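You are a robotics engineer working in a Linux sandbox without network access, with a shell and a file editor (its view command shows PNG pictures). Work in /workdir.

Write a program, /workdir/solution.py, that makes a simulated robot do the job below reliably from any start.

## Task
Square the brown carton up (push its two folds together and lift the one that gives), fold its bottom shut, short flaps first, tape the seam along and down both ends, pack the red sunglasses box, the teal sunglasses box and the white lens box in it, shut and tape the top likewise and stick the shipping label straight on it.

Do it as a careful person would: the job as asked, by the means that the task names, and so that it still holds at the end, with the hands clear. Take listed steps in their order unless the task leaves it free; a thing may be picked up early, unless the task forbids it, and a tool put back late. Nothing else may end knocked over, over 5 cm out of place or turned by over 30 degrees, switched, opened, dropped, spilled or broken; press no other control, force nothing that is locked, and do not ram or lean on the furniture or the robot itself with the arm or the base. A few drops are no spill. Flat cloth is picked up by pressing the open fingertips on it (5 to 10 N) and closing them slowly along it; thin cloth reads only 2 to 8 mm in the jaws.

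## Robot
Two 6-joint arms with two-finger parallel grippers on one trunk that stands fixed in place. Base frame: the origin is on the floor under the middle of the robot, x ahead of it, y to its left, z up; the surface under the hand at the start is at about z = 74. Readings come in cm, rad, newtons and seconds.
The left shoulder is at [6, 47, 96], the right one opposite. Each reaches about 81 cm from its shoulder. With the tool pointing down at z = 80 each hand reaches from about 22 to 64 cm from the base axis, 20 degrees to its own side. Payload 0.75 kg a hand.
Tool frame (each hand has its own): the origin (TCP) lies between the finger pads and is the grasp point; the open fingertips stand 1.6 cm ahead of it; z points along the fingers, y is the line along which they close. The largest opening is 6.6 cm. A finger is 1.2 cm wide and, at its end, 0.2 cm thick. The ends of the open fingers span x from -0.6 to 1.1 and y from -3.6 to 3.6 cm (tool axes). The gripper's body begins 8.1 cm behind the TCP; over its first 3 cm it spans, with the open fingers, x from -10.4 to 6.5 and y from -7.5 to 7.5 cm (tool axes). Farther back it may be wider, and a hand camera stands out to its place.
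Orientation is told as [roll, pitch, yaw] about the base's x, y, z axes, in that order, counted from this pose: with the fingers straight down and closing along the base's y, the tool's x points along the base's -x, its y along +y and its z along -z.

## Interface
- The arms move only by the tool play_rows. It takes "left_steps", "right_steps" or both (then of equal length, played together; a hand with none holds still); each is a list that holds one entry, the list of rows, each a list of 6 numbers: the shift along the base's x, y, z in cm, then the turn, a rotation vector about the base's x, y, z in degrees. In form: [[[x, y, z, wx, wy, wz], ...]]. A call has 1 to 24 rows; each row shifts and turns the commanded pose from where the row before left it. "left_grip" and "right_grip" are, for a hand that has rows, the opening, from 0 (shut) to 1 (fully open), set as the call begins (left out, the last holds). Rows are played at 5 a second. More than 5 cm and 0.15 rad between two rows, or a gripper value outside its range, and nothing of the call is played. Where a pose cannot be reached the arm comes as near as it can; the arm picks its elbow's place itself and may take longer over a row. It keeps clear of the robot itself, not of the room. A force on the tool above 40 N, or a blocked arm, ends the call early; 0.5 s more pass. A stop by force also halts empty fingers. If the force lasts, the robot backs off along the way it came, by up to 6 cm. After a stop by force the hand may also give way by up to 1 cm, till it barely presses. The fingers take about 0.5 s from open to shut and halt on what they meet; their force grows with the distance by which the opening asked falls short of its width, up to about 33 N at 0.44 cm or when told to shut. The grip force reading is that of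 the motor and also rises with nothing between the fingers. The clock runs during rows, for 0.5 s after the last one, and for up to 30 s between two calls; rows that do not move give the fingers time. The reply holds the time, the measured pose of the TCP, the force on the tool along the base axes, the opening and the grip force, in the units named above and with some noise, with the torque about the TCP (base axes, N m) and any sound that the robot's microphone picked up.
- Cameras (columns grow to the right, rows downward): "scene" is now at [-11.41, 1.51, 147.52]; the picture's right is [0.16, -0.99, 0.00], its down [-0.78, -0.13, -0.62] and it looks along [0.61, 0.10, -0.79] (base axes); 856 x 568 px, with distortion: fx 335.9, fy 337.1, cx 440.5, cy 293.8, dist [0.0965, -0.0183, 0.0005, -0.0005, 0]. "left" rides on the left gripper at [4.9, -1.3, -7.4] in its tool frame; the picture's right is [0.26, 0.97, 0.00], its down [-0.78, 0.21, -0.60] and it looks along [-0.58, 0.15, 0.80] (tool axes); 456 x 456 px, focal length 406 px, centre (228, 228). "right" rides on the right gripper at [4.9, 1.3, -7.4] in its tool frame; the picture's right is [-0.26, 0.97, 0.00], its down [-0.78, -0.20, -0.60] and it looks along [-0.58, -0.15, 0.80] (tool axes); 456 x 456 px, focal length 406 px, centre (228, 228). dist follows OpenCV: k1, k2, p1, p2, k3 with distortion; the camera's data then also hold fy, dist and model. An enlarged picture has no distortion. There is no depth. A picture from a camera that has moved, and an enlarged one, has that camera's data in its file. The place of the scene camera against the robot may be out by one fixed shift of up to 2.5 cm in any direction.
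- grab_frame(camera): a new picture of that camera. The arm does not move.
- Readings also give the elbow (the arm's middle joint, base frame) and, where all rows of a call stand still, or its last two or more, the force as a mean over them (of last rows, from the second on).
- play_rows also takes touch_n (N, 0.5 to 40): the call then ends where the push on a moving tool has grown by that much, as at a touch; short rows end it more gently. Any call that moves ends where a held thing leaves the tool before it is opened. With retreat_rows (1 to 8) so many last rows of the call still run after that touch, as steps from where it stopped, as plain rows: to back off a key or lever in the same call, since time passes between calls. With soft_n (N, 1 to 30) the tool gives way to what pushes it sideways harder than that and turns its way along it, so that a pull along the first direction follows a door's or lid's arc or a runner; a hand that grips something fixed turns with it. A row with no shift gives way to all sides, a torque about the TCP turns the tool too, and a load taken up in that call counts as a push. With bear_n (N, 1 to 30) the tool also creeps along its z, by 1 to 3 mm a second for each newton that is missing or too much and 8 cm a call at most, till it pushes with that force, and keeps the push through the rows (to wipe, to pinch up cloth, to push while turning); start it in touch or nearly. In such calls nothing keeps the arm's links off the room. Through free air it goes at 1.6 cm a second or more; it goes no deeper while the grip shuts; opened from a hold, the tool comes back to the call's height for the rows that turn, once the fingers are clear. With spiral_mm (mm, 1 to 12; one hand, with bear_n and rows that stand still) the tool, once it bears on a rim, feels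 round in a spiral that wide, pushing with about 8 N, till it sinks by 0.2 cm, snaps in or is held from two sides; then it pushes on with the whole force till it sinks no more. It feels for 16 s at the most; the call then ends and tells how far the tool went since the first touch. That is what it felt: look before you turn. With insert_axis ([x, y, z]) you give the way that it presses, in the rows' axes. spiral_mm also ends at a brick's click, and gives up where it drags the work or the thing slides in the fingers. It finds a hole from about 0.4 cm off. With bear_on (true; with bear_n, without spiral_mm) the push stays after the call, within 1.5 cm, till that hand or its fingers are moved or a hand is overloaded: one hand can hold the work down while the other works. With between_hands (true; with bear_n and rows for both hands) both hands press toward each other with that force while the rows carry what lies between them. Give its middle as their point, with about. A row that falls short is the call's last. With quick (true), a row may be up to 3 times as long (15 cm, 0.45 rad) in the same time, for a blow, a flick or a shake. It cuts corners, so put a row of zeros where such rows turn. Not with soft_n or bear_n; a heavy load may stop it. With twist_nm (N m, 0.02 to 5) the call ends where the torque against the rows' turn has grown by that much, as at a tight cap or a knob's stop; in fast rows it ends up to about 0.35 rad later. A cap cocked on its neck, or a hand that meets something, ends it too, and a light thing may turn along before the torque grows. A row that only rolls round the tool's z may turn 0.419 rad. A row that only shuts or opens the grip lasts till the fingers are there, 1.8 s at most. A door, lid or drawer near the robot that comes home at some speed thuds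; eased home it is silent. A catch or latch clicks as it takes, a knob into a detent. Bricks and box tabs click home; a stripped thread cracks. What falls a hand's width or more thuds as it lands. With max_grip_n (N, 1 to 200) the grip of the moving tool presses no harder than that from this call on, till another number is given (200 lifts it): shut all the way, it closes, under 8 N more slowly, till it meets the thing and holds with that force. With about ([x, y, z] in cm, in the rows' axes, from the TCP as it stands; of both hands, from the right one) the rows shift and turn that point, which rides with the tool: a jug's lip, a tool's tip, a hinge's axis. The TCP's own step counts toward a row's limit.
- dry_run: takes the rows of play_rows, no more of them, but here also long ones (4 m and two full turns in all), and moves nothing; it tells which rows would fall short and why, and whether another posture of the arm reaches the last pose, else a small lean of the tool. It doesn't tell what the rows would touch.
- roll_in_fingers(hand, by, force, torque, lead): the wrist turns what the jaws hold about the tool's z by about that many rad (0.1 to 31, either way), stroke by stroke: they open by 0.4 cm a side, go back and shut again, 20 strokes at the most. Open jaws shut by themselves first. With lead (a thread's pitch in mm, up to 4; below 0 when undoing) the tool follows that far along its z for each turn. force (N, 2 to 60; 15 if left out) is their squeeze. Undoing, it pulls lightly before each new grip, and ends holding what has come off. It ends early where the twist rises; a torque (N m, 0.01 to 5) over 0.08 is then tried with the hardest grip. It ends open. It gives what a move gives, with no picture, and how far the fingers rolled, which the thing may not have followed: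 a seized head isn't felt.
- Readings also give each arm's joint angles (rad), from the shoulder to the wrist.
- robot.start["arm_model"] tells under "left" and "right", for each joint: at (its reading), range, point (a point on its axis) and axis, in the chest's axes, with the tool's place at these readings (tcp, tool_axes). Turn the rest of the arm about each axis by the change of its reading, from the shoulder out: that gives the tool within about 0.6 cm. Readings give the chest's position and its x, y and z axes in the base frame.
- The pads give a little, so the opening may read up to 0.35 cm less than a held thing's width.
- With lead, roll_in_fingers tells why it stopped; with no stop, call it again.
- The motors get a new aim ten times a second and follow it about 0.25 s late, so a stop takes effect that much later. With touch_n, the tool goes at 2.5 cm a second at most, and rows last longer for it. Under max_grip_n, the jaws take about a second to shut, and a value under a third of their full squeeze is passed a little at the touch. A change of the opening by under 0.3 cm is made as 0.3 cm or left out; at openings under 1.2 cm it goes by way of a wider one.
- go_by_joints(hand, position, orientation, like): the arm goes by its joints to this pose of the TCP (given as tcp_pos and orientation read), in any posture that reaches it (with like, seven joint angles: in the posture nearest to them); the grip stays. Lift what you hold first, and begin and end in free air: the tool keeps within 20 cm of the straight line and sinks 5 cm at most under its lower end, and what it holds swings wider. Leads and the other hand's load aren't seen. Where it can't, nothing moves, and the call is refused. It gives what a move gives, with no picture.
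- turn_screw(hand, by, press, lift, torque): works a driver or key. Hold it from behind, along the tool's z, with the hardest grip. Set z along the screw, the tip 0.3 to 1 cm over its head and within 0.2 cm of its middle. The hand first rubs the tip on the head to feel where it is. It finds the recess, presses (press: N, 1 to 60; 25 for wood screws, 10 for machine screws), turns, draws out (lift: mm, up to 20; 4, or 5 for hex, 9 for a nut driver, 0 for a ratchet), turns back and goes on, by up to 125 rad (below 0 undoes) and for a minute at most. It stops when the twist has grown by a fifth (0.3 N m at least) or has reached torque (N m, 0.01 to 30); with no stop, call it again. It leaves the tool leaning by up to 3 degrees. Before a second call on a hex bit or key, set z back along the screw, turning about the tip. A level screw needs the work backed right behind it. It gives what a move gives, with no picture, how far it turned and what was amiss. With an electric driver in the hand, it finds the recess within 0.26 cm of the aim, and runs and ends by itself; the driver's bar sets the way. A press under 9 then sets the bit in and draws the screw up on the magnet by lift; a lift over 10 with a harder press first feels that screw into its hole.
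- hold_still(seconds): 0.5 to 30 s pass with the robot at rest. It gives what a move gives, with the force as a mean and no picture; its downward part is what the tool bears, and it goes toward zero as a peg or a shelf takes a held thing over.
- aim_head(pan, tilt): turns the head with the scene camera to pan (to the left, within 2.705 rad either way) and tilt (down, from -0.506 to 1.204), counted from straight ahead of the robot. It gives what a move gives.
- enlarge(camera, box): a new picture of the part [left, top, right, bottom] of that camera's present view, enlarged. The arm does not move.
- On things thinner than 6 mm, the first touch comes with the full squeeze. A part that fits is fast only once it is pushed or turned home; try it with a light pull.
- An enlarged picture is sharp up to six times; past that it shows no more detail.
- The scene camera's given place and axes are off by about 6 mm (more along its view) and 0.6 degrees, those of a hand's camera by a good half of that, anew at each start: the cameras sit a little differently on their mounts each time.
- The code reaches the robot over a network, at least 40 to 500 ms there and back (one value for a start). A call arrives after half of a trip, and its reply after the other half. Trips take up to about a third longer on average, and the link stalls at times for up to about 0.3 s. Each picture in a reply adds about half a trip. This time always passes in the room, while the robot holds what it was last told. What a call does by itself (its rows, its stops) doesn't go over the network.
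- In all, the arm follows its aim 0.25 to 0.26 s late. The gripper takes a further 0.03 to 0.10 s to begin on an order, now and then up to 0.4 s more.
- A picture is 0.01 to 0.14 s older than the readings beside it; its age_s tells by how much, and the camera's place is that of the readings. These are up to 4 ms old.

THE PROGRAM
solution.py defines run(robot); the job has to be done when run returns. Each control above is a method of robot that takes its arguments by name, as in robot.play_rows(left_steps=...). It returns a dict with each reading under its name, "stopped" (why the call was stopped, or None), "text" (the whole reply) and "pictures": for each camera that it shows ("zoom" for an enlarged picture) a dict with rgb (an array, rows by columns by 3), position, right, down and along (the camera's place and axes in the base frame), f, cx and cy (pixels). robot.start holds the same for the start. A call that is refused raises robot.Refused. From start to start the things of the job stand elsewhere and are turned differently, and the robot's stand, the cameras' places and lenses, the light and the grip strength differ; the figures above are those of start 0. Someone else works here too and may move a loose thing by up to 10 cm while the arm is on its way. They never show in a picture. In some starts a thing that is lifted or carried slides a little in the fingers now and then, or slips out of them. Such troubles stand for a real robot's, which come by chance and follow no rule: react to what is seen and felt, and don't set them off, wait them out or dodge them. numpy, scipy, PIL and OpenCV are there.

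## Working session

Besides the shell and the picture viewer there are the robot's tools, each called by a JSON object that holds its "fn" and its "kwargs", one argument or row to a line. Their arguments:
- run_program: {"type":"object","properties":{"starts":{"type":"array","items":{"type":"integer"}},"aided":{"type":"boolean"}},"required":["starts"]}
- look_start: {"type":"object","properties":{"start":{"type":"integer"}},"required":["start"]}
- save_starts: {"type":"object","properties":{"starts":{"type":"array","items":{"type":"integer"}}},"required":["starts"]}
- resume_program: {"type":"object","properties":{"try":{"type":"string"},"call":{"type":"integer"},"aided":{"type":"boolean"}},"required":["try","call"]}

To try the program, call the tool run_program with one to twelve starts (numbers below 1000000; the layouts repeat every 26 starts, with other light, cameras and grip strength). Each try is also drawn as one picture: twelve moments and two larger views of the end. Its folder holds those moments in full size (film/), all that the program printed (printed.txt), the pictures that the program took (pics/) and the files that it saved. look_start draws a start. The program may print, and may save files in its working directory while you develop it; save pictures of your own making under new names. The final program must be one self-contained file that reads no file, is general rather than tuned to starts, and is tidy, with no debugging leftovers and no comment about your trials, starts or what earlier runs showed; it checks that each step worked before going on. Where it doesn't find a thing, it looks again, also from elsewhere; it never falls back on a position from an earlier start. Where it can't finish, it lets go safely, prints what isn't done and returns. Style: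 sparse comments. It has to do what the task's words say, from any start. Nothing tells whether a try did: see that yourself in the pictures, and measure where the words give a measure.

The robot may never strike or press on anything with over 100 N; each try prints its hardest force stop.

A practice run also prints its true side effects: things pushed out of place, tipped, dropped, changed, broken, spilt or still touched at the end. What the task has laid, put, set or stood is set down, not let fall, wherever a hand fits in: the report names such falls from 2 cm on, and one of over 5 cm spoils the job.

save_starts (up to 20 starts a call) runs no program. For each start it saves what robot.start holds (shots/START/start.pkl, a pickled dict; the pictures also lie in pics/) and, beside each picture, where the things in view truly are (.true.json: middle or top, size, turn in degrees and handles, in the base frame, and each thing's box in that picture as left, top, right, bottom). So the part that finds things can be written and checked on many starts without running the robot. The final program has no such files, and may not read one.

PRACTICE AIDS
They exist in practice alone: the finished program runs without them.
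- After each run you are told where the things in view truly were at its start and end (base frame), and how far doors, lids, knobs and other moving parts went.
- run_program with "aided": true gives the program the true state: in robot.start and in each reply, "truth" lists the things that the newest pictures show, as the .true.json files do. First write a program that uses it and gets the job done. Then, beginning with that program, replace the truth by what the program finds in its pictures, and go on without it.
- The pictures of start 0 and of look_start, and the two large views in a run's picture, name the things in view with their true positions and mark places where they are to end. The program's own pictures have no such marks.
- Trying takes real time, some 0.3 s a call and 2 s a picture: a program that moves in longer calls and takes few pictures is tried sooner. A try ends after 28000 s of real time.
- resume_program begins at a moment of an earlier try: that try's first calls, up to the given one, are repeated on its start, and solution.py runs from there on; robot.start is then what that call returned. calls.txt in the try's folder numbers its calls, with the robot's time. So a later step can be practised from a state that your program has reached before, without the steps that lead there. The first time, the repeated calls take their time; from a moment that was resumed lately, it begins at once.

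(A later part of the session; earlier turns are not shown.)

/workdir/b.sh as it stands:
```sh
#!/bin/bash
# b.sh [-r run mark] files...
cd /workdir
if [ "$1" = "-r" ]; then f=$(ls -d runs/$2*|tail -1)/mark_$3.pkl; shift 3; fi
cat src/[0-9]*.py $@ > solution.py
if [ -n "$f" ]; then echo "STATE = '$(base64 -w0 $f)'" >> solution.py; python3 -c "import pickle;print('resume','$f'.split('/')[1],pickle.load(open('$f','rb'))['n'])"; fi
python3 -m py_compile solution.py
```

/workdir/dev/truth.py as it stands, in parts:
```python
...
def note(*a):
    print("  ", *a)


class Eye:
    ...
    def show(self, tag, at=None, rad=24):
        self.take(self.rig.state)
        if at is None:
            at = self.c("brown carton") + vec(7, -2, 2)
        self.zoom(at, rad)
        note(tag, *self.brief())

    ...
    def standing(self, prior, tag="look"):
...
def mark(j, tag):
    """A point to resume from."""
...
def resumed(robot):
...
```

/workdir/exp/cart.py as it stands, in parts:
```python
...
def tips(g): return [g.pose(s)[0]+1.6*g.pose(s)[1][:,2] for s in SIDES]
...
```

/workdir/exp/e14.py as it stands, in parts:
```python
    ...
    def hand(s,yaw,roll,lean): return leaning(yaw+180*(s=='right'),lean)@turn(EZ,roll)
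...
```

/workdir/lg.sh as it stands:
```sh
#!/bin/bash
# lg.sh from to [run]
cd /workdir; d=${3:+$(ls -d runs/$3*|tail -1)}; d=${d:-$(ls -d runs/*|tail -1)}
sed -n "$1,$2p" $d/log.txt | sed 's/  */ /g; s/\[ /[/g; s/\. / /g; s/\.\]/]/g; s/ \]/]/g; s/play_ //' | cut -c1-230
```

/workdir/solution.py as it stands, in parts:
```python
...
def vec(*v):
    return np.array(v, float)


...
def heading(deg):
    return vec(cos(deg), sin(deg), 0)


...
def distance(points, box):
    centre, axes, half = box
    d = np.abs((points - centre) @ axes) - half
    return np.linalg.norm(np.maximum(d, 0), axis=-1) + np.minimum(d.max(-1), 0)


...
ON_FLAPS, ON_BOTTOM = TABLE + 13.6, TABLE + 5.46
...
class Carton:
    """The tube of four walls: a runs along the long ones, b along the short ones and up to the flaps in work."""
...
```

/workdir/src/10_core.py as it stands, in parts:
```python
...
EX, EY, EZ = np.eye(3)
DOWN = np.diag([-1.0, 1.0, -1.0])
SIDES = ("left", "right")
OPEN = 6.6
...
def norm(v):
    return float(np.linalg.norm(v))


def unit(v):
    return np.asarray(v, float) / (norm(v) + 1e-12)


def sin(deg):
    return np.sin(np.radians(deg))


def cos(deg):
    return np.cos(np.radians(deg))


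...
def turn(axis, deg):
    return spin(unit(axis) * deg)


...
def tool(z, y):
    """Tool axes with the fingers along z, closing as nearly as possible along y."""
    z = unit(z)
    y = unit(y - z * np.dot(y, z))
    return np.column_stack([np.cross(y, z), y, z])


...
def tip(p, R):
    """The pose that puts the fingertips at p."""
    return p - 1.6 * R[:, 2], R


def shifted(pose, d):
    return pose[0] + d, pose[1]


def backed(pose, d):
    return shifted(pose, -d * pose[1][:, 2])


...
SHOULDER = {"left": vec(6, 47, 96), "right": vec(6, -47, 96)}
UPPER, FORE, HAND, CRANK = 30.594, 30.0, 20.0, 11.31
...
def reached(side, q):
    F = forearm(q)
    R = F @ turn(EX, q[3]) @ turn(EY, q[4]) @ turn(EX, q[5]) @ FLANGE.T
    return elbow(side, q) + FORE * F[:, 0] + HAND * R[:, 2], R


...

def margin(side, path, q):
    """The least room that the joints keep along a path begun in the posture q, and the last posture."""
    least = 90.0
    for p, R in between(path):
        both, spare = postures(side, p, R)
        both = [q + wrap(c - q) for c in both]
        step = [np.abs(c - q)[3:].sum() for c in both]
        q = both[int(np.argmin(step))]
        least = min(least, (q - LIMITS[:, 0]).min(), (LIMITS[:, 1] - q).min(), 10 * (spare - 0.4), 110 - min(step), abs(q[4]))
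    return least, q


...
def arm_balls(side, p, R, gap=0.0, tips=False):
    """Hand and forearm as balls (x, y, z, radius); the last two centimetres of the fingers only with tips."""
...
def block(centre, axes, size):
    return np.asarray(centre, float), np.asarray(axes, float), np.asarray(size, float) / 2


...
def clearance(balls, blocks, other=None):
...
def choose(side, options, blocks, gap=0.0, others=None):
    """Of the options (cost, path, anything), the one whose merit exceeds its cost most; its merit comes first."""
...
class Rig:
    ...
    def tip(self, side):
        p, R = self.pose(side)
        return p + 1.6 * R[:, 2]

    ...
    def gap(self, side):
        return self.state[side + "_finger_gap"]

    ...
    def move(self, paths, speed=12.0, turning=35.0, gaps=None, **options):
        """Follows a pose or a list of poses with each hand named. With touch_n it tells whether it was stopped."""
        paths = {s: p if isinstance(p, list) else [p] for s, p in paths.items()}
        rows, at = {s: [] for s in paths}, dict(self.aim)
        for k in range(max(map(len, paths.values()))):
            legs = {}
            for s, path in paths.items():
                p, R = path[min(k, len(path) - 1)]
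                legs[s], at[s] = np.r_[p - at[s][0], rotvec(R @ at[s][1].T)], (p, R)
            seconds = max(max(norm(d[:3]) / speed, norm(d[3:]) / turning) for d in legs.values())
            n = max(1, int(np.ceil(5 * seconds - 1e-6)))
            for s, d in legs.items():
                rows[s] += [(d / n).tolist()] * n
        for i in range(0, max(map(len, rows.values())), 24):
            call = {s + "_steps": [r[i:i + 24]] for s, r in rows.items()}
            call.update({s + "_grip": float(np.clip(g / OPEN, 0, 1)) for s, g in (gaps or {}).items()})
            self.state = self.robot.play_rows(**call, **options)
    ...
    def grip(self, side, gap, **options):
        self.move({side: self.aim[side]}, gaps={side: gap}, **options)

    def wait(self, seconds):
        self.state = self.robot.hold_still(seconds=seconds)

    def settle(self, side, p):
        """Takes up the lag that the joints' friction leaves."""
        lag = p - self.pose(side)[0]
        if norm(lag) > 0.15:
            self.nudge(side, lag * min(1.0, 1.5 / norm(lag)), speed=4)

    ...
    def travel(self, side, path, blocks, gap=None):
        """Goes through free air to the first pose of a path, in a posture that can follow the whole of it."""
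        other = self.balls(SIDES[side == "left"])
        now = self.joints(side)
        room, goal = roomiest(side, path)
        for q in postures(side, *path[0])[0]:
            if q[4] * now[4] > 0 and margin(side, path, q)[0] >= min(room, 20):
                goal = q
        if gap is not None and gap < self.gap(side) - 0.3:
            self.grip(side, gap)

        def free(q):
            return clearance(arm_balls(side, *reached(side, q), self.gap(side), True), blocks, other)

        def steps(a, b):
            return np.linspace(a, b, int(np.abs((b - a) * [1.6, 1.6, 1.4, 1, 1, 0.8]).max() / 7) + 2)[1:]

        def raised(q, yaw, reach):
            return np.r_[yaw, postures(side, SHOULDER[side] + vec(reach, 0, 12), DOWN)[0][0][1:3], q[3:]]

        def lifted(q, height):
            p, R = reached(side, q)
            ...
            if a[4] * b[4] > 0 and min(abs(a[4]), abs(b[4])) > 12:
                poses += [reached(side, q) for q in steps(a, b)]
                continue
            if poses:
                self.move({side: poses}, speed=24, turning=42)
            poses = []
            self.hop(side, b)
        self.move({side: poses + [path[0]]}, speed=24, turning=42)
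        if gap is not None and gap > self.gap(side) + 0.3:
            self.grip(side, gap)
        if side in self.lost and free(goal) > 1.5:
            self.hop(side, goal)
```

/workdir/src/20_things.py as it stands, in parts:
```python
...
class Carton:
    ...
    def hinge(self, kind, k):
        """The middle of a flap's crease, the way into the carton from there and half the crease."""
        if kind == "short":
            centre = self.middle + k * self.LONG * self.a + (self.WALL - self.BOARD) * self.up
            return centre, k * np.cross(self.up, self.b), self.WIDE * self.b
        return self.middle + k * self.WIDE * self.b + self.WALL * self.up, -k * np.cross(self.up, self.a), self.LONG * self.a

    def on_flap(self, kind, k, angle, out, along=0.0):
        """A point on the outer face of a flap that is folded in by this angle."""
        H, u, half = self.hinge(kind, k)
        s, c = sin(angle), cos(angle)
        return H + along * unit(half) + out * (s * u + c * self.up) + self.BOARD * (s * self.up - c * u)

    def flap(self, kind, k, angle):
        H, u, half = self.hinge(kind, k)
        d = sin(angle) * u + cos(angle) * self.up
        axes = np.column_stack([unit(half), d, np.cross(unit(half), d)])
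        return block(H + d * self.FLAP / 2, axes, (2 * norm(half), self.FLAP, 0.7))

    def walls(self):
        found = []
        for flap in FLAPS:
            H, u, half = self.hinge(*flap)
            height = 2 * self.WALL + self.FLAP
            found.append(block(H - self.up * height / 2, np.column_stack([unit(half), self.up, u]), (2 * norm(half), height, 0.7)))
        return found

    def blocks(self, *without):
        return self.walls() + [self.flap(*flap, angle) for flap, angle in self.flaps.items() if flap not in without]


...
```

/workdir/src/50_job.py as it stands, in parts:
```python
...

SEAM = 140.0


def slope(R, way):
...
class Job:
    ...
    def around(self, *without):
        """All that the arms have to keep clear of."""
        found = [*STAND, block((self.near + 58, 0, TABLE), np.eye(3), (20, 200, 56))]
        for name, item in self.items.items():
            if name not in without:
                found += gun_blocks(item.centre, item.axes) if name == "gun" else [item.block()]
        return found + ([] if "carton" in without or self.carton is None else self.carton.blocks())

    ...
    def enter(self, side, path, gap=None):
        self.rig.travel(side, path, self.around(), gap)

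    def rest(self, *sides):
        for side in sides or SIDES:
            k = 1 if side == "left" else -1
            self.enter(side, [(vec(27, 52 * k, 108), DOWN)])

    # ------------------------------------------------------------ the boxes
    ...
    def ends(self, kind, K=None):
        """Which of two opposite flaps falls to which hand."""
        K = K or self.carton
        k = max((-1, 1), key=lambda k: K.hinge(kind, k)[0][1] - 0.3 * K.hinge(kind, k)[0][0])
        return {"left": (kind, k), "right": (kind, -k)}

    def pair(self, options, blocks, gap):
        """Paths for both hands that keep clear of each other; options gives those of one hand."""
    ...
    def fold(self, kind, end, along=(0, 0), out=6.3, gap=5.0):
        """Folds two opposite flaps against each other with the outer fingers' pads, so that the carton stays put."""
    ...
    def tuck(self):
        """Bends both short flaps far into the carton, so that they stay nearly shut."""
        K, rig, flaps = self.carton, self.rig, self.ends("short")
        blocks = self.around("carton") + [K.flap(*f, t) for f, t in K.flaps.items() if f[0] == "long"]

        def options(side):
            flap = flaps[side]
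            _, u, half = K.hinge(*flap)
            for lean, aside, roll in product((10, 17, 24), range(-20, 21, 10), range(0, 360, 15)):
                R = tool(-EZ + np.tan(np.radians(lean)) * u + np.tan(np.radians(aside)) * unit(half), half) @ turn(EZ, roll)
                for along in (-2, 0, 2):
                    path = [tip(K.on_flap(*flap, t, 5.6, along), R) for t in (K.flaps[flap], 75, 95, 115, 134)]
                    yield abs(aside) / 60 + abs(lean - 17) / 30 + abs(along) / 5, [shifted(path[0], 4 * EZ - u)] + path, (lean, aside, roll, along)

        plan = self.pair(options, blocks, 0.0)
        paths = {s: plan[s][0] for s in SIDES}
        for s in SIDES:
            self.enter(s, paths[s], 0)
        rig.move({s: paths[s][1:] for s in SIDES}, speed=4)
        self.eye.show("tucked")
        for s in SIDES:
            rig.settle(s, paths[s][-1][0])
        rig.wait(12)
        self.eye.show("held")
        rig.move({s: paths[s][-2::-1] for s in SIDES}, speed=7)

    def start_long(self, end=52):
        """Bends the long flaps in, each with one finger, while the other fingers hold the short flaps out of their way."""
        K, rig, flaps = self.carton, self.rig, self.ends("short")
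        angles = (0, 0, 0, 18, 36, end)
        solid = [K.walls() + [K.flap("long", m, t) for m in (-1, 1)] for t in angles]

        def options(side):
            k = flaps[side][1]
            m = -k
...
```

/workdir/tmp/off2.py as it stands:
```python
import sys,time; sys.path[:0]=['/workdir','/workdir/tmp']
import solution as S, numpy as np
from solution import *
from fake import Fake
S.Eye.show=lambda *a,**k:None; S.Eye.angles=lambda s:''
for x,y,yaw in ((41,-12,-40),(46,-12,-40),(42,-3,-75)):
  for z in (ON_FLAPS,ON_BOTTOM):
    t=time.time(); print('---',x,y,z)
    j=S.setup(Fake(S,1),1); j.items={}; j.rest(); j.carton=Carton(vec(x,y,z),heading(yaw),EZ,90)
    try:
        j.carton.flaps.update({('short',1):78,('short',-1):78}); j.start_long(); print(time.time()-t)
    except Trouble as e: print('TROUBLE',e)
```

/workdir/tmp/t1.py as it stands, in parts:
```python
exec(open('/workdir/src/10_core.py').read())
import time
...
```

View /workdir/tmp/m.png

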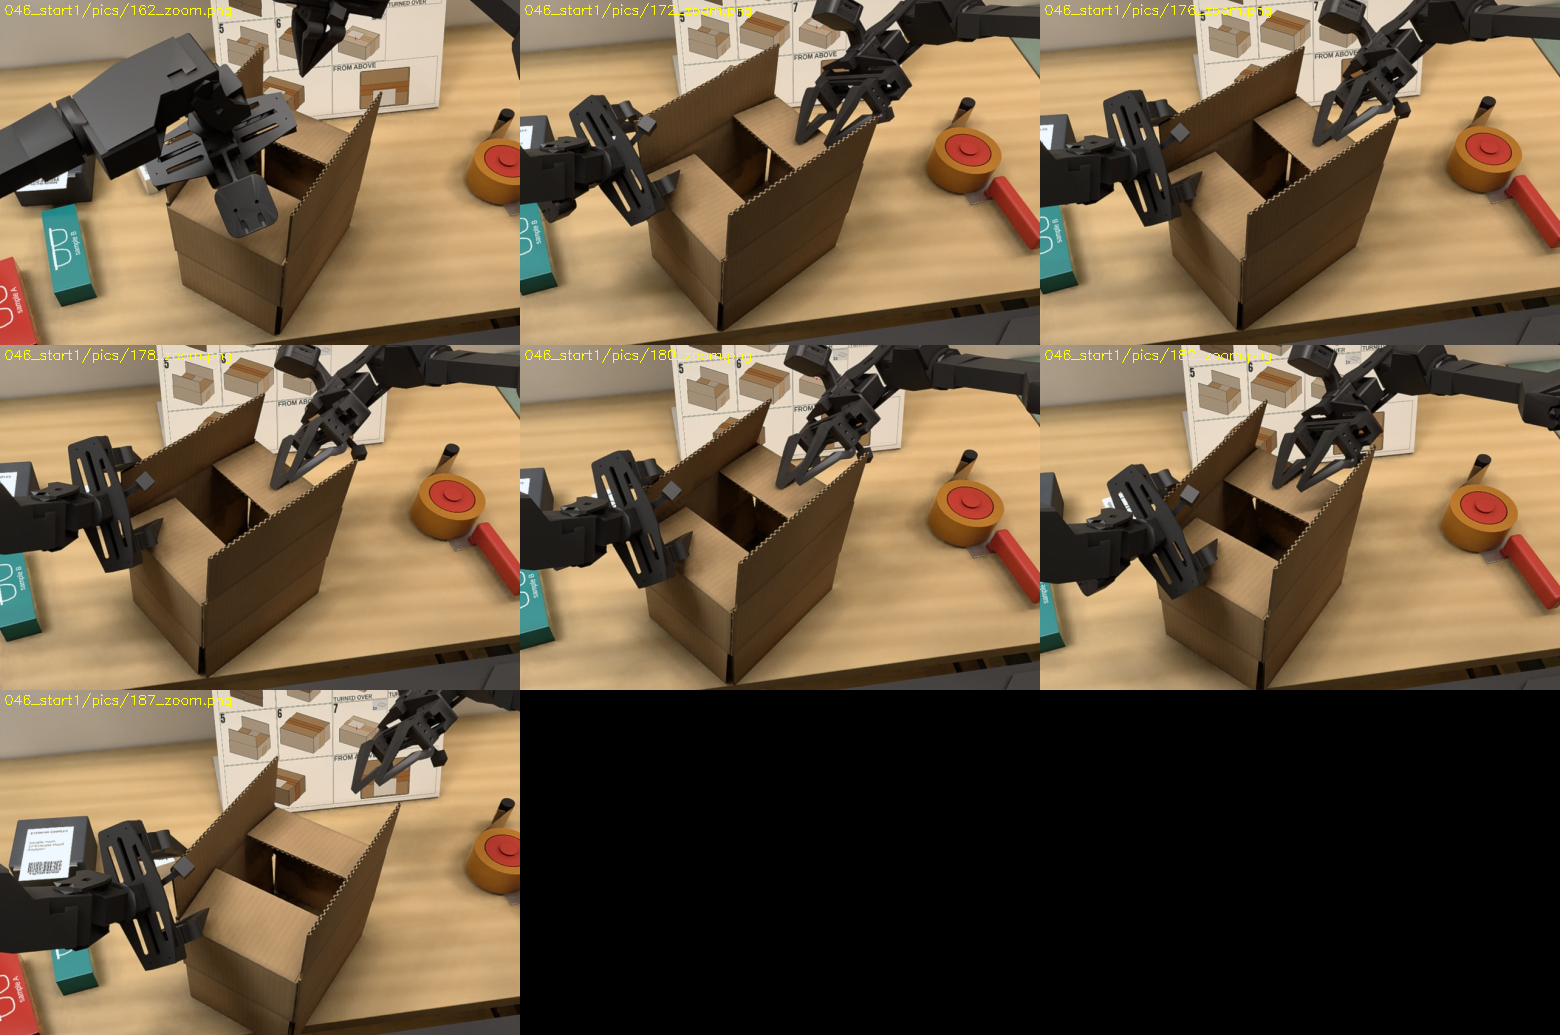

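```bash
cd /workdir
python3 - <<'EOF'
s=open('/workdir/src/50_job.py').read()
a=s.index("    def start_long(self")
s=s[:a]+'''    def start_long(self):
        """Bends one long flap in by a pinch, while the other hand's open fingers keep both short flaps under it."""
        K, rig, flaps = self.carton, self.rig, self.ends("short")
        angles, fixed, plans = (0, 14, 28, 42, 57, 72), self.around("carton"), []
        for side, m in product(SIDES, (-1, 1)):
            other, k = SIDES[side == "left"], flaps[side][1]
            solid = [K.walls() + [K.flap("long", m, t), K.flap("long", -m, K.flaps["long", -m])] for t in angles]
            wedges, pinches = [], []
            for lean, aside, across in product(range(10, 41, 5), (-8, 0, 8), range(-2, 5)):
                R = tool(sin(lean) * m * K.b - cos(lean) * EZ + sin(aside) * k * K.a, K.a)
                R = R if R[:, 0] @ K.b * m < 0 else R @ turn(EZ, 180)
                down = tip(K.top + across * m * K.b - 3.3 * EZ, R)
                path = [shifted(backed(down, 7), 7 * EZ), backed(down, 6), down]
                room = min(clearance(arm_balls(other, *pose, OPEN), solid[i]) for pose in path for i in (0, 2, 3))
                if room > 0:
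                    wedges.append((abs(aside) / 20 - min(room, 1.5), path, (lean, aside, across, round(room, 1))))
            wedge = choose(other, wedges, fixed, OPEN)
            for aside, along, q in product(range(20, 71, 10), (7, 9), (1, -1)):
                path = []
                for t in angles:
                    _, u, _ = K.hinge("long", m)
                    normal = cos(t) * u - sin(t) * EZ
                    z = -cos(aside) * (sin(t) * u + cos(t) * EZ) - sin(aside) * k * K.a
                    path.append((K.on_flap("long", m, t, 6.6, k * (along + sin(aside))) + 0.18 * normal, tool(z, q * normal)))
                room = min(clearance(arm_balls(side, *pose, 1.0), blocks[:4] + blocks[5:]) for pose, blocks in zip(path, solid))
                if room > 0:
                    pinches.append((abs(aside - 40) / 50 - min(room, 1.5), [backed(path[0], 7)] + path + [backed(path[4], 6)], (aside, along, q, round(room, 1))))
            if wedge:
                held = np.vstack([arm_balls(other, *pose, OPEN) for pose in wedge[1]])
                pinch = choose(side, pinches, fixed, 3.0, [held] * 5 + [arm_balls(other, *wedge[1][0], OPEN)])
                note(side, m, round(wedge[0], 2), wedge[2], round(pinch[0], 2), pinch[2])
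                plans.append((min(wedge[0], pinch[0]) + min(wedge[2][3], 1), side, other, m, wedge[1], pinch[1]))
        _, side, other, m, wedge, pinch = max(plans, key=lambda p: p[0])
        self.enter(other, wedge, OPEN)
        self.enter(side, pinch, 5.0)
        rig.move({side: pinch[1]}, speed=5)
        rig.settle(side, pinch[1][0])
        rig.grip(side, 0, max_grip_n=200)
        self.eye.show("pinched")
        rig.move({other: wedge[1:]}, speed=5)
        rig.settle(other, wedge[2][0])
        self.eye.show("wedged")
        for i in (2, 3, 4):
            rig.move({side: shifted(pinch[i], -0.4 * EZ)}, speed=4, turning=15)
            self.eye.show("long %d" % i)
        rig.move({other: wedge[1::-1]}, speed=8)
        self.rest(other)
        rig.move({side: [shifted(pose, -0.4 * EZ) for pose in pinch[5:7]]}, speed=4, turning=15)
        rig.wait(10)
        self.eye.show("held")
        rig.move({side: pinch[5:3:-1]}, speed=5, turning=20)
        rig.grip(side, 3.0)
        rig.move({side: backed(pinch[4], 7)})
'''
s=s.replace("rig.move({s: paths[s][-2::-1] for s in SIDES}, speed=7)","rig.move({s: paths[s][-2::-1] + [backed(paths[s][0], 4)] for s in SIDES}, speed=7)")
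open('/workdir/src/50_job.py','w').write(s)
s=open('/workdir/src/10_core.py').read()
s=s.replace('''        if gap is not None and gap < self.gap(side) - 0.3:
            self.grip(side, gap)

        def free(q):
            return clearance(arm_balls(side, *reached(side, q), self.gap(side), True), blocks, other)
''','''        gap = self.gap(side) if gap is None else gap

        def free(q):
            return clearance(arm_balls(side, *reached(side, q), gap, True), blocks, other)

        if gap < self.gap(side) - 0.3 or gap > self.gap(side) + 0.3 and free(now) > 1:
            self.grip(side, gap)
''')
s=s.replace("if gap is not None and gap > self.gap(side) + 0.3:","if gap > self.gap(side) + 0.3:")
open('/workdir/src/10_core.py','w').write(s)
EOF
cat > dev/t3.py <<'EOF'


def run(robot):
    j = resumed(robot); g = j.rig
    g.move({s: backed(g.aim[s], 6) for s in SIDES}); j.rest()
    j.start_long()
    j.carton = j.eye.standing(j.carton); mark(j, "started")
    pose = j.fold("long", 95, (-3, 3))
    g.wait(10); j.eye.show("held")
    mark(j, "longs")
EOF
./b.sh -r 044 shorts dev/truth.py dev/t3.py; python3 tmp/off2.py | sed 's/np.float64//g' | grep -v -e layout -e hop
```

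```text
resume 044_start1 122
--- 41 -12 87.6
   left -1 -1.59 (15, 0, 2, (0.3)) 2.0 (70, 9, 1, (0.4))
   left 1 2.0 (15, 0, 2, (0.3)) 1.79 (50, 9, 1, (0.3))
   right -1 -8.38 (20, 8, 3, (0.1)) -5.06 (70, 7, -1, (0.1))
   right 1 -12.42 (15, 8, 2, (0.1)) -9.94 (40, 9, -1, (0.3))
1.8795220851898193
--- 41 -12 79.46
   left -1 -0.06 (15, 0, 2, (0.3)) 2.0 (70, 9, 1, (0.4))
   left 1 2.0 (15, 0, 2, (0.3)) 2.0 (60, 9, 1, (0.4))
   right -1 -5.55 (20, 8, 3, (0.1)) -4.91 (70, 7, -1, (0.1))
   right 1 -9.67 (15, 8, 2, (0.1)) -7.59 (40, 9, -1, (0.3))
1.5688445568084717
--- 46 -12 87.6
   left -1 -4.82 (15, 0, 2, (0.3)) 2.0 (70, 9, 1, (0.4))
   left 1 2.0 (15, 0, 2, (0.3)) 1.79 (50, 9, 1, (0.3))
   right -1 -11.15 (20, 8, 3, (0.1)) -9.87 (70, 7, -1, (0.1))
   right 1 -14.53 (15, 8, 2, (0.1)) -14.34 (40, 9, -1, (0.3))
1.3337466716766357
--- 46 -12 79.46
   left -1 -1.71 (15, 0, 2, (0.3)) 2.0 (70, 9, 1, (0.4))
   left 1 2.0 (15, 0, 2, (0.3)) 2.0 (70, 9, -1, (0.4))
   right -1 -8.44 (20, 8, 3, (0.1)) -9.73 (70, 7, -1, (0.1))
   right 1 -11.86 (15, 8, 2, (0.1)) -12.14 (40, 9, -1, (0.3))
1.3850281238555908
--- 42 -3 87.6
   left -1 -5.27 (10, 8, 0, (0.0)) 2.0 (60, 9, 1, (0.4))
   left 1 1.75 (20, 0, 3, (0.3)) 1.96 (70, 9, -1, (0.4))
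   right -1 -6.21 (15, 8, 2, (0.1)) 1.85 (60, 9, -1, (0.4))
   right 1 -1.93 (20, 8, 3, (0.2)) 2.0 (60, 9, -1, (0.4))
1.3639936447143555
--- 42 -3 79.46
   left -1 -2.14 (10, 8, 0, (0.0)) 2.0 (60, 9, 1, (0.4))
   left 1 2.0 (15, 0, 2, (0.3)) 2.0 (70, 9, -1, (0.4))
   right -1 -3.19 (15, 8, 2, (0.1)) 1.55 (70, 9, -1, (0.4))
   right 1 1.2 (20, 8, 3, (0.2)) 2.0 (40, 9, -1, (0.3))
1.3667917251586914
```

```bash
cd /workdir && cat > tmp/off3.py <<'EOF'
import sys,time; sys.path[:0]=['/workdir','/workdir/tmp']
from solution import *
K=Carton(vec(41,-12,ON_FLAPS),heading(-40)); m=1; k=-1
for yang in (0,-15):
 for depth in (3.3,2.5):
  for flip in (0,180):
    res=[]
    for lean,across in product(range(-45,46,5),np.arange(-7,7.1,.5)):
        R = tool(sin(lean) * m * K.b - cos(lean) * EZ, K.a)
        R = R if R[:, 0] @ K.b * m < 0 else R @ turn(EZ, 180); R=R@turn(EZ,flip)
        B=arm_balls('right',*tip(K.top + across * m * K.b - depth * EZ, R),OPEN)
        bl=[K.flap('long',-m,yang)]+[K.flap('long',m,t) for t in (0,14,28,40)]+K.walls()
        D=np.array([distance(B[:,:3],b)-B[:,3] for b in bl])
        res.append((round(D.min(),1),lean,across,D.min(1)[:5].round(1).tolist(),D.argmin(1)[:5].tolist()))
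    print(yang,depth,flip,max(res))
EOF
python3 tmp/off3.py | sed 's/np.float64//g'
```

```text
0 3.3 0 ((1.0), 30, (4.0), [1.4, 2.1, 1.4, 1.0, 1.1], [20, 17, 17, 19, 2])
0 3.3 180 ((0.8), -30, (-7.0), [0.8, 4.1, 2.5, 1.2, 1.0], [18, 22, 21, 21, 21])
0 2.5 0 ((0.9), 35, (4.5), [0.9, 3.2, 2.4, 1.9, 0.9], [21, 17, 17, 19, 2])
0 2.5 180 ((0.5), -30, (-7.0), [1.3, 4.4, 2.8, 1.7, 0.5], [18, 20, 21, 21, 20])
-15 3.3 0 ((1.4), 35, (4.0), [1.4, 3.1, 1.9, 1.6, 1.5], [20, 16, 17, 19, 19])
-15 3.3 180 ((1.0), -30, (-7.0), [1.6, 4.1, 2.5, 1.2, 1.0], [0, 22, 21, 21, 21])
-15 2.5 0 ((1.4), 40, (4.5), [1.4, 4.1, 3.0, 2.4, 1.5], [22, 17, 17, 19, 2])
-15 2.5 180 ((0.6), -15, (-7.0), [0.6, 6.2, 4.6, 2.5, 0.9], [18, 20, 20, 20, 20])
```

```bash
cd /workdir && cat > tmp/off3.py <<'EOF'
import sys,time; sys.path[:0]=['/workdir','/workdir/tmp']
from solution import *
K=Carton(vec(41,-12,ON_FLAPS),heading(-40)); m=1; k=-1
for depth in (3.3,2,1,0,-1.5,-3,-5,-7,-9):
    res=[]
    for lean,across in product(range(15,41,5),np.arange(-3,7.1,.5)):
        R = tool(sin(lean) * m * K.b - cos(lean) * EZ, K.a)
        R = R if R[:, 0] @ K.b * m < 0 else R @ turn(EZ, 180)
        B=arm_balls('right',*tip(K.top + across * m * K.b - depth * EZ, R),OPEN,True)
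        bl=[K.flap('long',-m,0)]+[K.flap('long',m,t) for t in (0,14,28,40)]+K.walls()
        D=np.array([distance(B[:,:3],b)-B[:,3] for b in bl])
        res.append((round(D.min(),1),lean,across))
    print(depth,[max(r for r in res if r[1]==l) for l in (20,25,30,35)])
EOF
python3 tmp/off3.py | sed 's/np.float64//g'
```

```text
3.3 [((0.7), 20, (2.5)), ((1.0), 25, (3.0)), ((1.0), 30, (4.0)), ((0.9), 35, (5.0))]
2 [((0.6), 20, (2.0)), ((0.6), 25, (3.0)), ((0.8), 30, (3.5)), ((0.7), 35, (4.0))]
1 [((0.6), 20, (2.0)), ((0.5), 25, (3.0)), ((0.6), 30, (3.5)), ((0.7), 35, (4.0))]
0 [((0.6), 20, (2.0)), ((0.5), 25, (2.5)), ((0.4), 30, (3.5)), ((0.5), 35, (4.0))]
-1.5 [((0.7), 20, (2.0)), ((0.9), 25, (-3.0)), ((0.7), 30, (-2.5)), ((0.5), 35, (-1.5))]
-3 [((1.3), 20, (-3.0)), ((1.3), 25, (-3.0)), ((1.1), 30, (-2.5)), ((1.0), 35, (-2.0))]
-5 [((2.9), 20, (-3.0)), ((2.5), 25, (-3.0)), ((2.1), 30, (-2.5)), ((2.0), 35, (-2.5))]
-7 [((4.3), 20, (-2.0)), ((4.1), 25, (-2.5)), ((3.7), 30, (-2.5)), ((3.2), 35, (-2.5))]
-9 [((5.2), 20, (-2.0)), ((5.2), 25, (-2.0)), ((5.2), 30, (-2.0)), ((4.8), 35, (-2.0))]
```

```bash
cd /workdir && python3 - <<'EOF'
s=open('/workdir/src/50_job.py').read()
a=s.index("            for lean, aside, across in product(range(10, 41, 5)")
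b=s.index("            wedge = choose(other, wedges")
s=s[:a]+'''            for (lean, across), aside in product(((15, 1.8), (22, 2.5), (30, 3.6)), (-10, 0, 10)):
                R = tool(sin(lean) * m * K.b - cos(lean) * EZ + sin(aside) * k * K.a, K.a)
                R = R if R[:, 0] @ K.b * m < 0 else R @ turn(EZ, 180)
                down = tip(K.top + across * m * K.b - 3.3 * EZ, R)
                path = [shifted(down, 14 * EZ - 2 * m * K.b), shifted(down, 8 * EZ - 0.3 * m * K.b), down]
                wedges.append((abs(aside) / 15 + abs(lean - 24) / 20, path, (lean, aside, across, 1)))
'''+s[b:]
s=s.replace("(0, 14, 28, 42, 57, 72)","(0, 14, 28, 40, 56, 72)")
open('/workdir/src/50_job.py','w').write(s)
EOF
./b.sh -r 044 shorts dev/truth.py dev/t3.py; python3 tmp/off2.py | sed 's/np.float64//g' | grep -v -e layout -e hop | grep -v -e "right" -e "left -1"
```

```text
resume 044_start1 122
--- 41 -12 87.6
   left 1 2.0 (22, 0, 2.5, 1) 2.0 (50, 9, 1, (0.3))
0.3646252155303955
--- 41 -12 79.46
   left 1 2.0 (22, 0, 2.5, 1) 2.0 (60, 9, 1, (0.4))
0.35982799530029297
--- 46 -12 87.6
   left 1 2.0 (22, 0, 2.5, 1) 2.0 (50, 9, 1, (0.3))
0.3476295471191406
--- 46 -12 79.46
   left 1 2.0 (22, 0, 2.5, 1) 2.0 (70, 9, -1, (0.4))
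0.3883354663848877
--- 42 -3 87.6
   left 1 2.0 (22, 0, 2.5, 1) 1.81 (60, 9, -1, (0.4))
0.36726808547973633
--- 42 -3 79.46
   left 1 2.0 (22, 0, 2.5, 1) 1.86 (60, 9, -1, (0.4))
0.38007187843322754
```

{"fn": "resume_program", "kwargs": {
  "try": "044_start1",
  "call": 122,
  "aided": true
}}

```text
start 1: the program crashed; ended at 289 s after 4 calls; force stops 0; side effects: none; picture: runs/047_start1/film.png
truly, at the start (base frame, cm): brown carton middle [34.7, -12.3, 74.2], turned -76.0 degrees; red sunglasses box middle [41.1, 8.3, 76.1], turned 13.0 degrees; brown carton inside top [30.4, -13.4, 82.8], turned -76.0 degrees; teal sunglasses box middle [43.6, 19.9, 76.1], turned 9.0 degrees; white lens box middle [59.5, 5.6, 76.0], turned -164.0 degrees; shipping label middle [58.3, 22.5, 81.5], turned -93.0 degrees; brown carton left wall middle [33.9, -8.9, 74.9], turned to 2.0 degrees (shut 90.0, open 0.0); brown carton left bottom flap middle [25.2, -11.1, 74.9], turned to 0.0 degrees (shut 90.0, open 0.0); brown carton front bottom flap middle [25.6, -14.6, 74.2], turned to 0.0 degrees (shut 90.0, open 0.0); brown carton left top flap middle [42.6, -6.7, 74.9], turned to 0.0 degrees (shut 90.0, open 0.0); brown carton back wall middle [39.0, -28.7, 75.2], turned to 178.0 degrees (shut 90.0, open 0.0); brown carton back bottom flap middle [29.9, -31.1, 75.2], turned to 0.0 degrees (shut 90.0, open 0.0); brown carton front top flap middle [43.8, -10.0, 74.2], turned to 0.0 degrees (shut 90.0, open 0.0); brown carton back top flap middle [48.1, -26.4, 75.2], turned to 0.0 degrees (shut 90.0, open 0.0); label feeder middle [60.9, 22.4, 77.7], turned -93.0 degrees
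truly, at the end (base frame, cm): brown carton middle [34.8, -17.8, 87.6], turned -40.0 degrees; red sunglasses box middle [34.4, 28.0, 76.1], turned 16.0 degrees; brown carton inside top [40.3, -11.2, 92.1], turned -40.0 degrees; teal sunglasses box middle [43.6, 19.9, 76.1], turned 9.0 degrees; white lens box middle [59.5, 5.6, 76.0], turned -164.0 degrees; shipping label middle [58.3, 22.5, 81.5], turned -93.0 degrees; brown carton right bottom flap middle [46.6, -16.3, 93.1], turned to 79.8 degrees (shut 90.0, open 0.0); brown carton back bottom flap middle [46.2, -4.7, 97.0], turned to -0.1 degrees (shut 90.0, open 0.0); brown carton front bottom flap middle [34.7, -17.9, 97.0], turned to -0.6 degrees (shut 90.0, open 0.0); brown carton right wall middle [49.8, -19.1, 87.6], turned to 88.7 degrees (shut 90.0, open 0.0); brown carton left bottom flap middle [34.3, -6.2, 93.3], turned to 77.3 degrees (shut 90.0, open 0.0); brown carton back wall middle [46.2, -4.7, 87.6], turned to 91.3 degrees (shut 90.0, open 0.0); brown carton right top flap middle [49.9, -19.1, 78.7], turned to -0.8 degrees (shut 90.0, open 0.0); brown carton left wall middle [31.1, -3.5, 87.6], turned to 88.7 degrees (shut 90.0, open 0.0); brown carton back top flap middle [46.1, -4.8, 78.3], turned to 1.4 degrees (shut 90.0, open 0.0); brown carton front top flap middle [34.8, -17.8, 78.3], turned to 0.9 degrees (shut 90.0, open 0.0)
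truly, parts that move: brown carton left wall turns from 90 (shut) to 0 (open) degrees: 2 at the start, 2 to 88.7 on the way, 88.7 at the end; brown carton left bottom flap turns from 90 (shut) to 0 (open) degrees: 0 at the start, 0 to 77.3 on the way, 77.3 at the end; brown carton front bottom flap turns from 90 (shut) to 0 (open) degrees: 0 at the start, -0.6 to 0 on the way, -0.6 at the end; brown carton left top flap turns from 90 (shut) to 0 (open) degrees: 0 at the start, -0.9 to 0 on the way, -0.9 at the end; brown carton back wall turns from 90 (shut) to 0 (open) degrees: 178 at the start, 91.3 to 178 on the way, 91.3 at the end; brown carton back bottom flap turns from 90 (shut) to 0 (open) degrees: 0 at the start, -0.1 to 0 on the way, -0.1 at the end; brown carton front top flap turns from 90 (shut) to 0 (open) degrees: 0 at the start, 0 to 0.9 on the way, 0.9 at the end; brown carton back top flap turns from 90 (shut) to 0 (open) degrees: 0 at the start, 0 to 1.4 on the way, 1.4 at the end
Traceback (most recent call last):
  File "solution.py", line 1068, in run
    g.move({s: backed(g.aim[s], 6) for s in SIDES}); j.rest()
                                                     ~~~~~~^^
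  File "solution.py", line 523, in rest
    self.enter(side, [(vec(27, 52 * k, 108), DOWN)])
    ~~~~~~~~~~^^^^^^^^^^^^^^^^^^^^^^^^^^^^^^^^^^^^^^
  File "solution.py", line 518, in enter
    self.rig.travel(side, path, self.around(), gap)
    ~~~~~~~~~~~~~~~^^^^^^^^^^^^^^^^^^^^^^^^^^^^^^^^
  File "solution.py", line 375, in travel
    self.move({side: poses + [path[0]]}, speed=24, turning=42)
    ~~~~~~~~~^^^^^^^^^^^^^^^^^^^^^^^^^^^^^^^^^^^^^^^^^^^^^^^^^
  File "solution.py", line 270, in move
    raise Trouble(self.state["stopped"] or "a pose is out of reach")
<run_path>.Trouble: a pose is out of reach
```

```bash
cd /workdir && ./lg.sh 1 24 047 | cut -c1-200; tail -4 runs/047*/calls.txt | cut -c1-700; ls runs/047*
```

```text
1 L d[-2 1.5 5.5] tip[31.6 -4.3 104.3] F[0 -0 -2] g0.0 R d[0.8 -1.8 5.7] tip[49.8 -17.9 106.3] F[-2 -0 -1] g0.0 
2 L d[10 41.7 3] tip[41.5 38 109.3] F[4 -2 2] g0.0 
3 L d[-13.5 13.7 -2.9] tip[27.6 51.8 107.2] F[4 -0 2] g0.0 
4 R d[-22.9 -33.8 0.3] tip[49.8 -17.9 106.2] F[-0 -0 0] g0.0 
123 279.2 s play_rows
124 284.8 s play_rows
125 288.4 s play_rows
126 289.2 s play_rows
calls.txt
film
film.png
log.txt
pics
printed.txt
solution.py
```

```bash
cd /workdir && python3 - <<'EOF'
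s=open('/workdir/src/10_core.py').read()
s=s.replace('''def margin(side, path, q):''','''def within(side, p, R):
    """The pose itself, or the nearest that the arm reaches."""
    w = p - HAND * R[:, 2] - SHOULDER[side]
    return p - unit(w) * max(0.0, norm(w) - UPPER - FORE + 0.5), R


def margin(side, path, q):''')
s=s.replace("                p, R = path[min(k, len(path) - 1)]\n","                p, R = within(s, *path[min(k, len(path) - 1)])\n")
open('/workdir/src/10_core.py','w').write(s)
EOF
./b.sh -r 044 shorts dev/truth.py dev/t3.py
```

```text
resume 044_start1 122
```

{"fn": "resume_program", "kwargs": {
  "try": "044_start1",
  "call": 122,
  "aided": true
}}

```text
start 1: the program ran to its end; ended at 384 s after 48 calls; force stops 0; side effects: parcel front bottom is still touched; parcel back bottom is still touched; picture: runs/048_start1/film.png
truly, at the start (base frame, cm): brown carton middle [34.7, -12.3, 74.2], turned -76.0 degrees; red sunglasses box middle [41.1, 8.3, 76.1], turned 13.0 degrees; brown carton inside top [30.4, -13.4, 82.8], turned -76.0 degrees; teal sunglasses box middle [43.6, 19.9, 76.1], turned 9.0 degrees; white lens box middle [59.5, 5.6, 76.0], turned -164.0 degrees; shipping label middle [58.3, 22.5, 81.5], turned -93.0 degrees; brown carton left wall middle [33.9, -8.9, 74.9], turned to 2.0 degrees (shut 90.0, open 0.0); brown carton left bottom flap middle [25.2, -11.1, 74.9], turned to 0.0 degrees (shut 90.0, open 0.0); brown carton front bottom flap middle [25.6, -14.6, 74.2], turned to 0.0 degrees (shut 90.0, open 0.0); brown carton left top flap middle [42.6, -6.7, 74.9], turned to 0.0 degrees (shut 90.0, open 0.0); brown carton back wall middle [39.0, -28.7, 75.2], turned to 178.0 degrees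 (shut 90.0, open 0.0); brown carton back bottom flap middle [29.9, -31.1, 75.2], turned to 0.0 degrees (shut 90.0, open 0.0); brown carton front top flap middle [43.8, -10.0, 74.2], turned to 0.0 degrees (shut 90.0, open 0.0); brown carton back top flap middle [48.1, -26.4, 75.2], turned to 0.0 degrees (shut 90.0, open 0.0); label feeder middle [60.9, 22.4, 77.7], turned -93.0 degrees
truly, at the end (base frame, cm): brown carton middle [39.2, -13.8, 87.6], turned -22.0 degrees; red sunglasses box middle [34.4, 28.0, 76.1], turned 16.0 degrees; teal sunglasses box middle [43.6, 19.9, 76.1], turned 9.0 degrees; white lens box middle [59.5, 5.6, 76.0], turned -164.0 degrees; shipping label middle [58.3, 22.5, 81.5], turned -93.0 degrees; brown carton front bottom flap middle [39.2, -13.7, 97.0], turned to 2.1 degrees (shut 90.0, open 0.0); brown carton left bottom flap middle [35.4, -3.1, 92.4], turned to 87.8 degrees (shut 90.0, open 0.0); brown carton right bottom flap middle [50.1, -8.7, 92.3], turned to 89.2 degrees (shut 90.0, open 0.0); brown carton back bottom flap middle [44.8, -1.7, 94.2], turned to 69.5 degrees (shut 90.0, open 0.0); brown carton left wall middle [31.5, -1.3, 87.6], turned to 87.8 degrees (shut 90.0, open 0.0); brown carton back wall middle [46.3, 2.0, 87.6], turned to 92.2 degrees (shut 90.0, open 0.0); brown carton front top flap middle [39.0, -14.2, 78.3], turned to -4.9 degrees (shut 90.0, open 0.0); brown carton left top flap middle [31.4, -1.3, 78.6], turned to -0.9 degrees (shut 90.0, open 0.0); brown carton right top flap middle [54.1, -10.6, 78.6], turned to -0.7 degrees (shut 90.0, open 0.0); carton leaflet middle [79.1, -28.5, 87.3], turned -90.0 degrees; label feeder middle [60.9, 22.4, 77.7], turned -93.0 degrees
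truly, parts that move: brown carton left wall turns from 90 (shut) to 0 (open) degrees: 2 at the start, 2 to 88.7 on the way, 87.8 at the end; brown carton left bottom flap turns from 90 (shut) to 0 (open) degrees: 0 at the start, 0 to 105.1 on the way, 87.8 at the end; brown carton front bottom flap turns from 90 (shut) to 0 (open) degrees: 0 at the start, -0.6 to 10.9 on the way, 2.1 at the end; brown carton left top flap turns from 90 (shut) to 0 (open) degrees: 0 at the start, -0.9 to 0 on the way, -0.9 at the end; brown carton back wall turns from 90 (shut) to 0 (open) degrees: 178 at the start, 91.3 to 178 on the way, 92.2 at the end; brown carton back bottom flap turns from 90 (shut) to 0 (open) degrees: 0 at the start, -1.5 to 69.5 on the way, 69.5 at the end; brown carton front top flap turns from 90 (shut) to 0 (open) degrees: 0 at the start, -4.9 to 1.6 on the way, -4.9 at the end; brown carton back top flap turns from 90 (shut) to 0 (open) degrees: 0 at the start, 0 to 7 on the way, 7 at the end
   left -1 -2.15 (15, 0, 1.8, 1) 2.0 (70, 9, 1, np.float64(0.5))
   left 1 2.0 (22, 0, 2.5, 1) 1.82 (50, 9, 1, np.float64(0.3))
   right -1 -7.03 (30, 10, 3.6, 1) -5.65 (70, 9, -1, np.float64(0.3))
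   right 1 -11.97 (15, 10, 1.8, 1) -9.13 (30, 9, -1, np.float64(0.0))
   pinched {'leftB': 77, 'leftwall': 88, 'rightB': 80} [35.2, -18.0, 87.8] -38.0 90
   wedged {'leftB': 104, 'leftwall': 88, 'rightB': 107} [35.4, -18.1, 87.6] -37.0 90
   long 2 {'backB': 9, 'leftB': 105, 'leftwall': 88, 'rightB': 107} [35.4, -18.1, 87.6] -37.0 90
   long 3 {'backB': 22, 'leftB': 105, 'leftwall': 88, 'rightB': 107} [35.4, -18.1, 87.6] -37.0 90
   long 4 {'backB': 34, 'leftB': 105, 'leftwall': 88, 'rightB': 107} [35.4, -18.1, 87.6] -37.0 90
   held {'backB': 68, 'backT': 4, 'leftB': 88, 'leftwall': 88, 'rightB': 89} [35.1, -17.9, 87.7] -38.0 90
   look {'backB': 39, 'backT': 2, 'leftB': 84, 'leftwall': 88, 'rightB': 89} [35.2, -18.1, 87.6] -38.0 90
MARK started 155
   pair 1.34 [(20, 30, -1), (20, -40, -1)]
   fold 0.3 {'backB': 42, 'backT': 7, 'frontB': 11, 'frontT': -4, 'leftB': 85, 'leftwall': 88, 'rightB': 88} [36.2, -17.7, 87.6] -36.0 90
   fold 0.7 {'backB': 60, 'backT': 7, 'frontB': 4, 'leftB': 88, 'leftwall': 88, 'rightB': 89} [38.6, -15.0, 87.6] -23.0 90
   fold 1.0 {'backB': 68, 'backT': 7, 'frontB': 2, 'frontT': -4, 'leftB': 88, 'leftwall': 88, 'rightB': 89} [39.1, -13.9, 87.6] -22.0 90
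   held {'backB': 70, 'backT': 7, 'frontB': 2, 'frontT': -5, 'leftB': 88, 'leftwall': 88, 'rightB': 89} [39.2, -13.8, 87.6] -22.0 90
MARK longs 170
```

```bash
cd /workdir
python3 - <<'EOF'
s=open('/workdir/src/50_job.py').read()
a=s.index("    def start_long(self")
s=s[:a]+'''    def pinches(self, side, m):
        """Ways to bend a long flap by a pinch near the end that falls to this hand."""
        K = self.carton
        k, u, start = self.ends("short")[side][1], K.hinge("long", m)[1], K.flaps["long", m]
        blocks = [K.flap("long", -m, K.flaps["long", -m]), block(K.middle, K.axes, (24, 17, 9))]
        for aside, along, q in product(range(20, 71, 10), (7, 9), (1, -1)):
            path = []
            for t in np.maximum((0, 14, 28, 40, 56, 72), start):
                normal = cos(t) * u - sin(t) * EZ
                z = -cos(aside) * (sin(t) * u + cos(t) * EZ) - sin(aside) * k * K.a
                path.append((K.on_flap("long", m, t, 6.6, k * (along + sin(aside))) + 0.18 * normal, tool(z, q * normal)))
            room = min(clearance(arm_balls(side, *pose, 1.0), blocks) for pose in path)
            if room > 0:
                yield abs(aside - 45) / 50 - min(room, 1.5), [backed(path[0], 7)] + path + [backed(path[4], 6)], (aside, along, q, round(room, 1))

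    def wedges(self, m):
        """Ways to put the open fingers between the short flaps, clear of the long flap that is to be bent."""
        K = self.carton
        for (lean, across), aside in product(((15, 1.8), (22, 2.5), (30, 3.6)), (-10, 0, 10)):
            R = tool(sin(lean) * m * K.b - cos(lean) * EZ + sin(aside) * K.a, K.a)
            down = tip(K.top + across * m * K.b - 3.3 * EZ, R if R[:, 0] @ K.b * m < 0 else R @ turn(EZ, 180))
            yield abs(aside) / 15 + abs(lean - 24) / 20, [shifted(down, 14 * EZ - 2 * m * K.b), shifted(down, 8 * EZ - 0.3 * m * K.b), down]

    def bend_long(self, which, wedged):
        """Bends one of the long flaps in. The first would jam on the short flaps if the other hand did not wedge them down."""
        rig, fixed, plans = self.rig, self.around("carton"), []
        for (side, other), m in product((SIDES, SIDES[::-1]), which):
            room, wedge, away = 2.0, None, [arm_balls(other, *REST[other])]
            if wedged:
                room, wedge = choose(other, self.wedges(m), fixed, OPEN)
                away = [np.vstack([arm_balls(other, *pose, OPEN) for pose in wedge])] * 5 + away
            pinch = choose(side, self.pinches(side, m), fixed, 3.0, away)
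            if pinch:
                note(side, m, round(room, 2), round(pinch[0], 2), pinch[2])
                plans.append((min(room, pinch[0]) + min(pinch[2][3], 1), side, other, m, wedge, pinch[1]))
        _, side, other, m, wedge, pinch = max(plans, key=lambda p: p[0])
        self.enter(other, wedge or [REST[other]], OPEN)
        self.enter(side, pinch, 5.0)
        rig.move({side: pinch[1]}, speed=5)
        rig.settle(side, pinch[1][0])
        rig.grip(side, 0, max_grip_n=200)
        self.eye.show("pinched")
        if wedged:
            rig.move({other: wedge[1:]}, speed=5)
            rig.settle(other, wedge[2][0])
        rig.move({side: [shifted(pose, -0.4 * EZ) for pose in pinch[2:5]]}, speed=4, turning=15)
        self.eye.show("started")
        if wedged:
            rig.move({other: wedge[1::-1]}, speed=8)
            self.rest(other)
        rig.move({side: [shifted(pose, -0.4 * EZ) for pose in pinch[5:7]]}, speed=4, turning=15)
        rig.wait(10)
        self.eye.show("held")
        rig.move({side: pinch[5:3:-1]}, speed=5, turning=20)
        rig.grip(side, 2.5)
        rig.move({side: backed(pinch[4], 7)})
        return m

    def press_long(self):
        """Presses both long flaps shut for a while, after which one hand can hold them."""
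        K, rig, flaps = self.carton, self.rig, self.ends("long")

        def options(side):
            flap = flaps[side]
            _, u, half = K.hinge(*flap)
            for lean, aside, roll in product((20, 30, 40), range(-40, 41, 20), range(0, 360, 30)):
                R = tool(-EZ + np.tan(np.radians(lean)) * u + np.tan(np.radians(aside)) * unit(half), half) @ turn(EZ, roll)
                path = [tip(K.on_flap(*flap, t, 6.2), R) for t in (K.flaps[flap] - 10, 55, 72, 90)]
                yield abs(aside) / 80 + abs(lean - 30) / 30, [shifted(path[0], 6 * EZ - u)] + path, (lean, aside, roll)

        plan = self.pair(options, self.around("carton"), 0.0)
        paths = {s: plan[s][0] for s in SIDES}
        for s in SIDES:
            self.enter(s, paths[s], 0)
        rig.move({s: paths[s][1:-1] + [shifted(paths[s][-1], -1.5 * EZ)] for s in SIDES}, speed=4)
        self.eye.show("pressed")
        rig.wait(12)
        rig.move({s: paths[s][-2::-1] for s in SIDES}, speed=7)
'''
s=s.replace('''        for side in sides or SIDES:
            k = 1 if side == "left" else -1
            self.enter(side, [(vec(27, 52 * k, 108), DOWN)])
''','''        for side in sides or SIDES:
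            self.enter(side, [REST[side]])
''').replace("SEAM = 140.0\n",'SEAM = 140.0\nREST = {"left": (vec(27, 52, 108), DOWN), "right": (vec(27, -52, 108), DOWN)}\n')
open('/workdir/src/50_job.py','w').write(s)
EOF
cat > dev/t3.py <<'EOF'


def run(robot):
    j = resumed(robot); g = j.rig
    j.bend_long([-1], False)
    j.carton = j.eye.standing(j.carton); mark(j, "bent")
    j.press_long(); j.rest()
    j.carton = j.eye.standing(j.carton); mark(j, "longs")
EOF
./b.sh -r 048 started dev/truth.py dev/t3.py
```

```text
resume 048_start1 155
```

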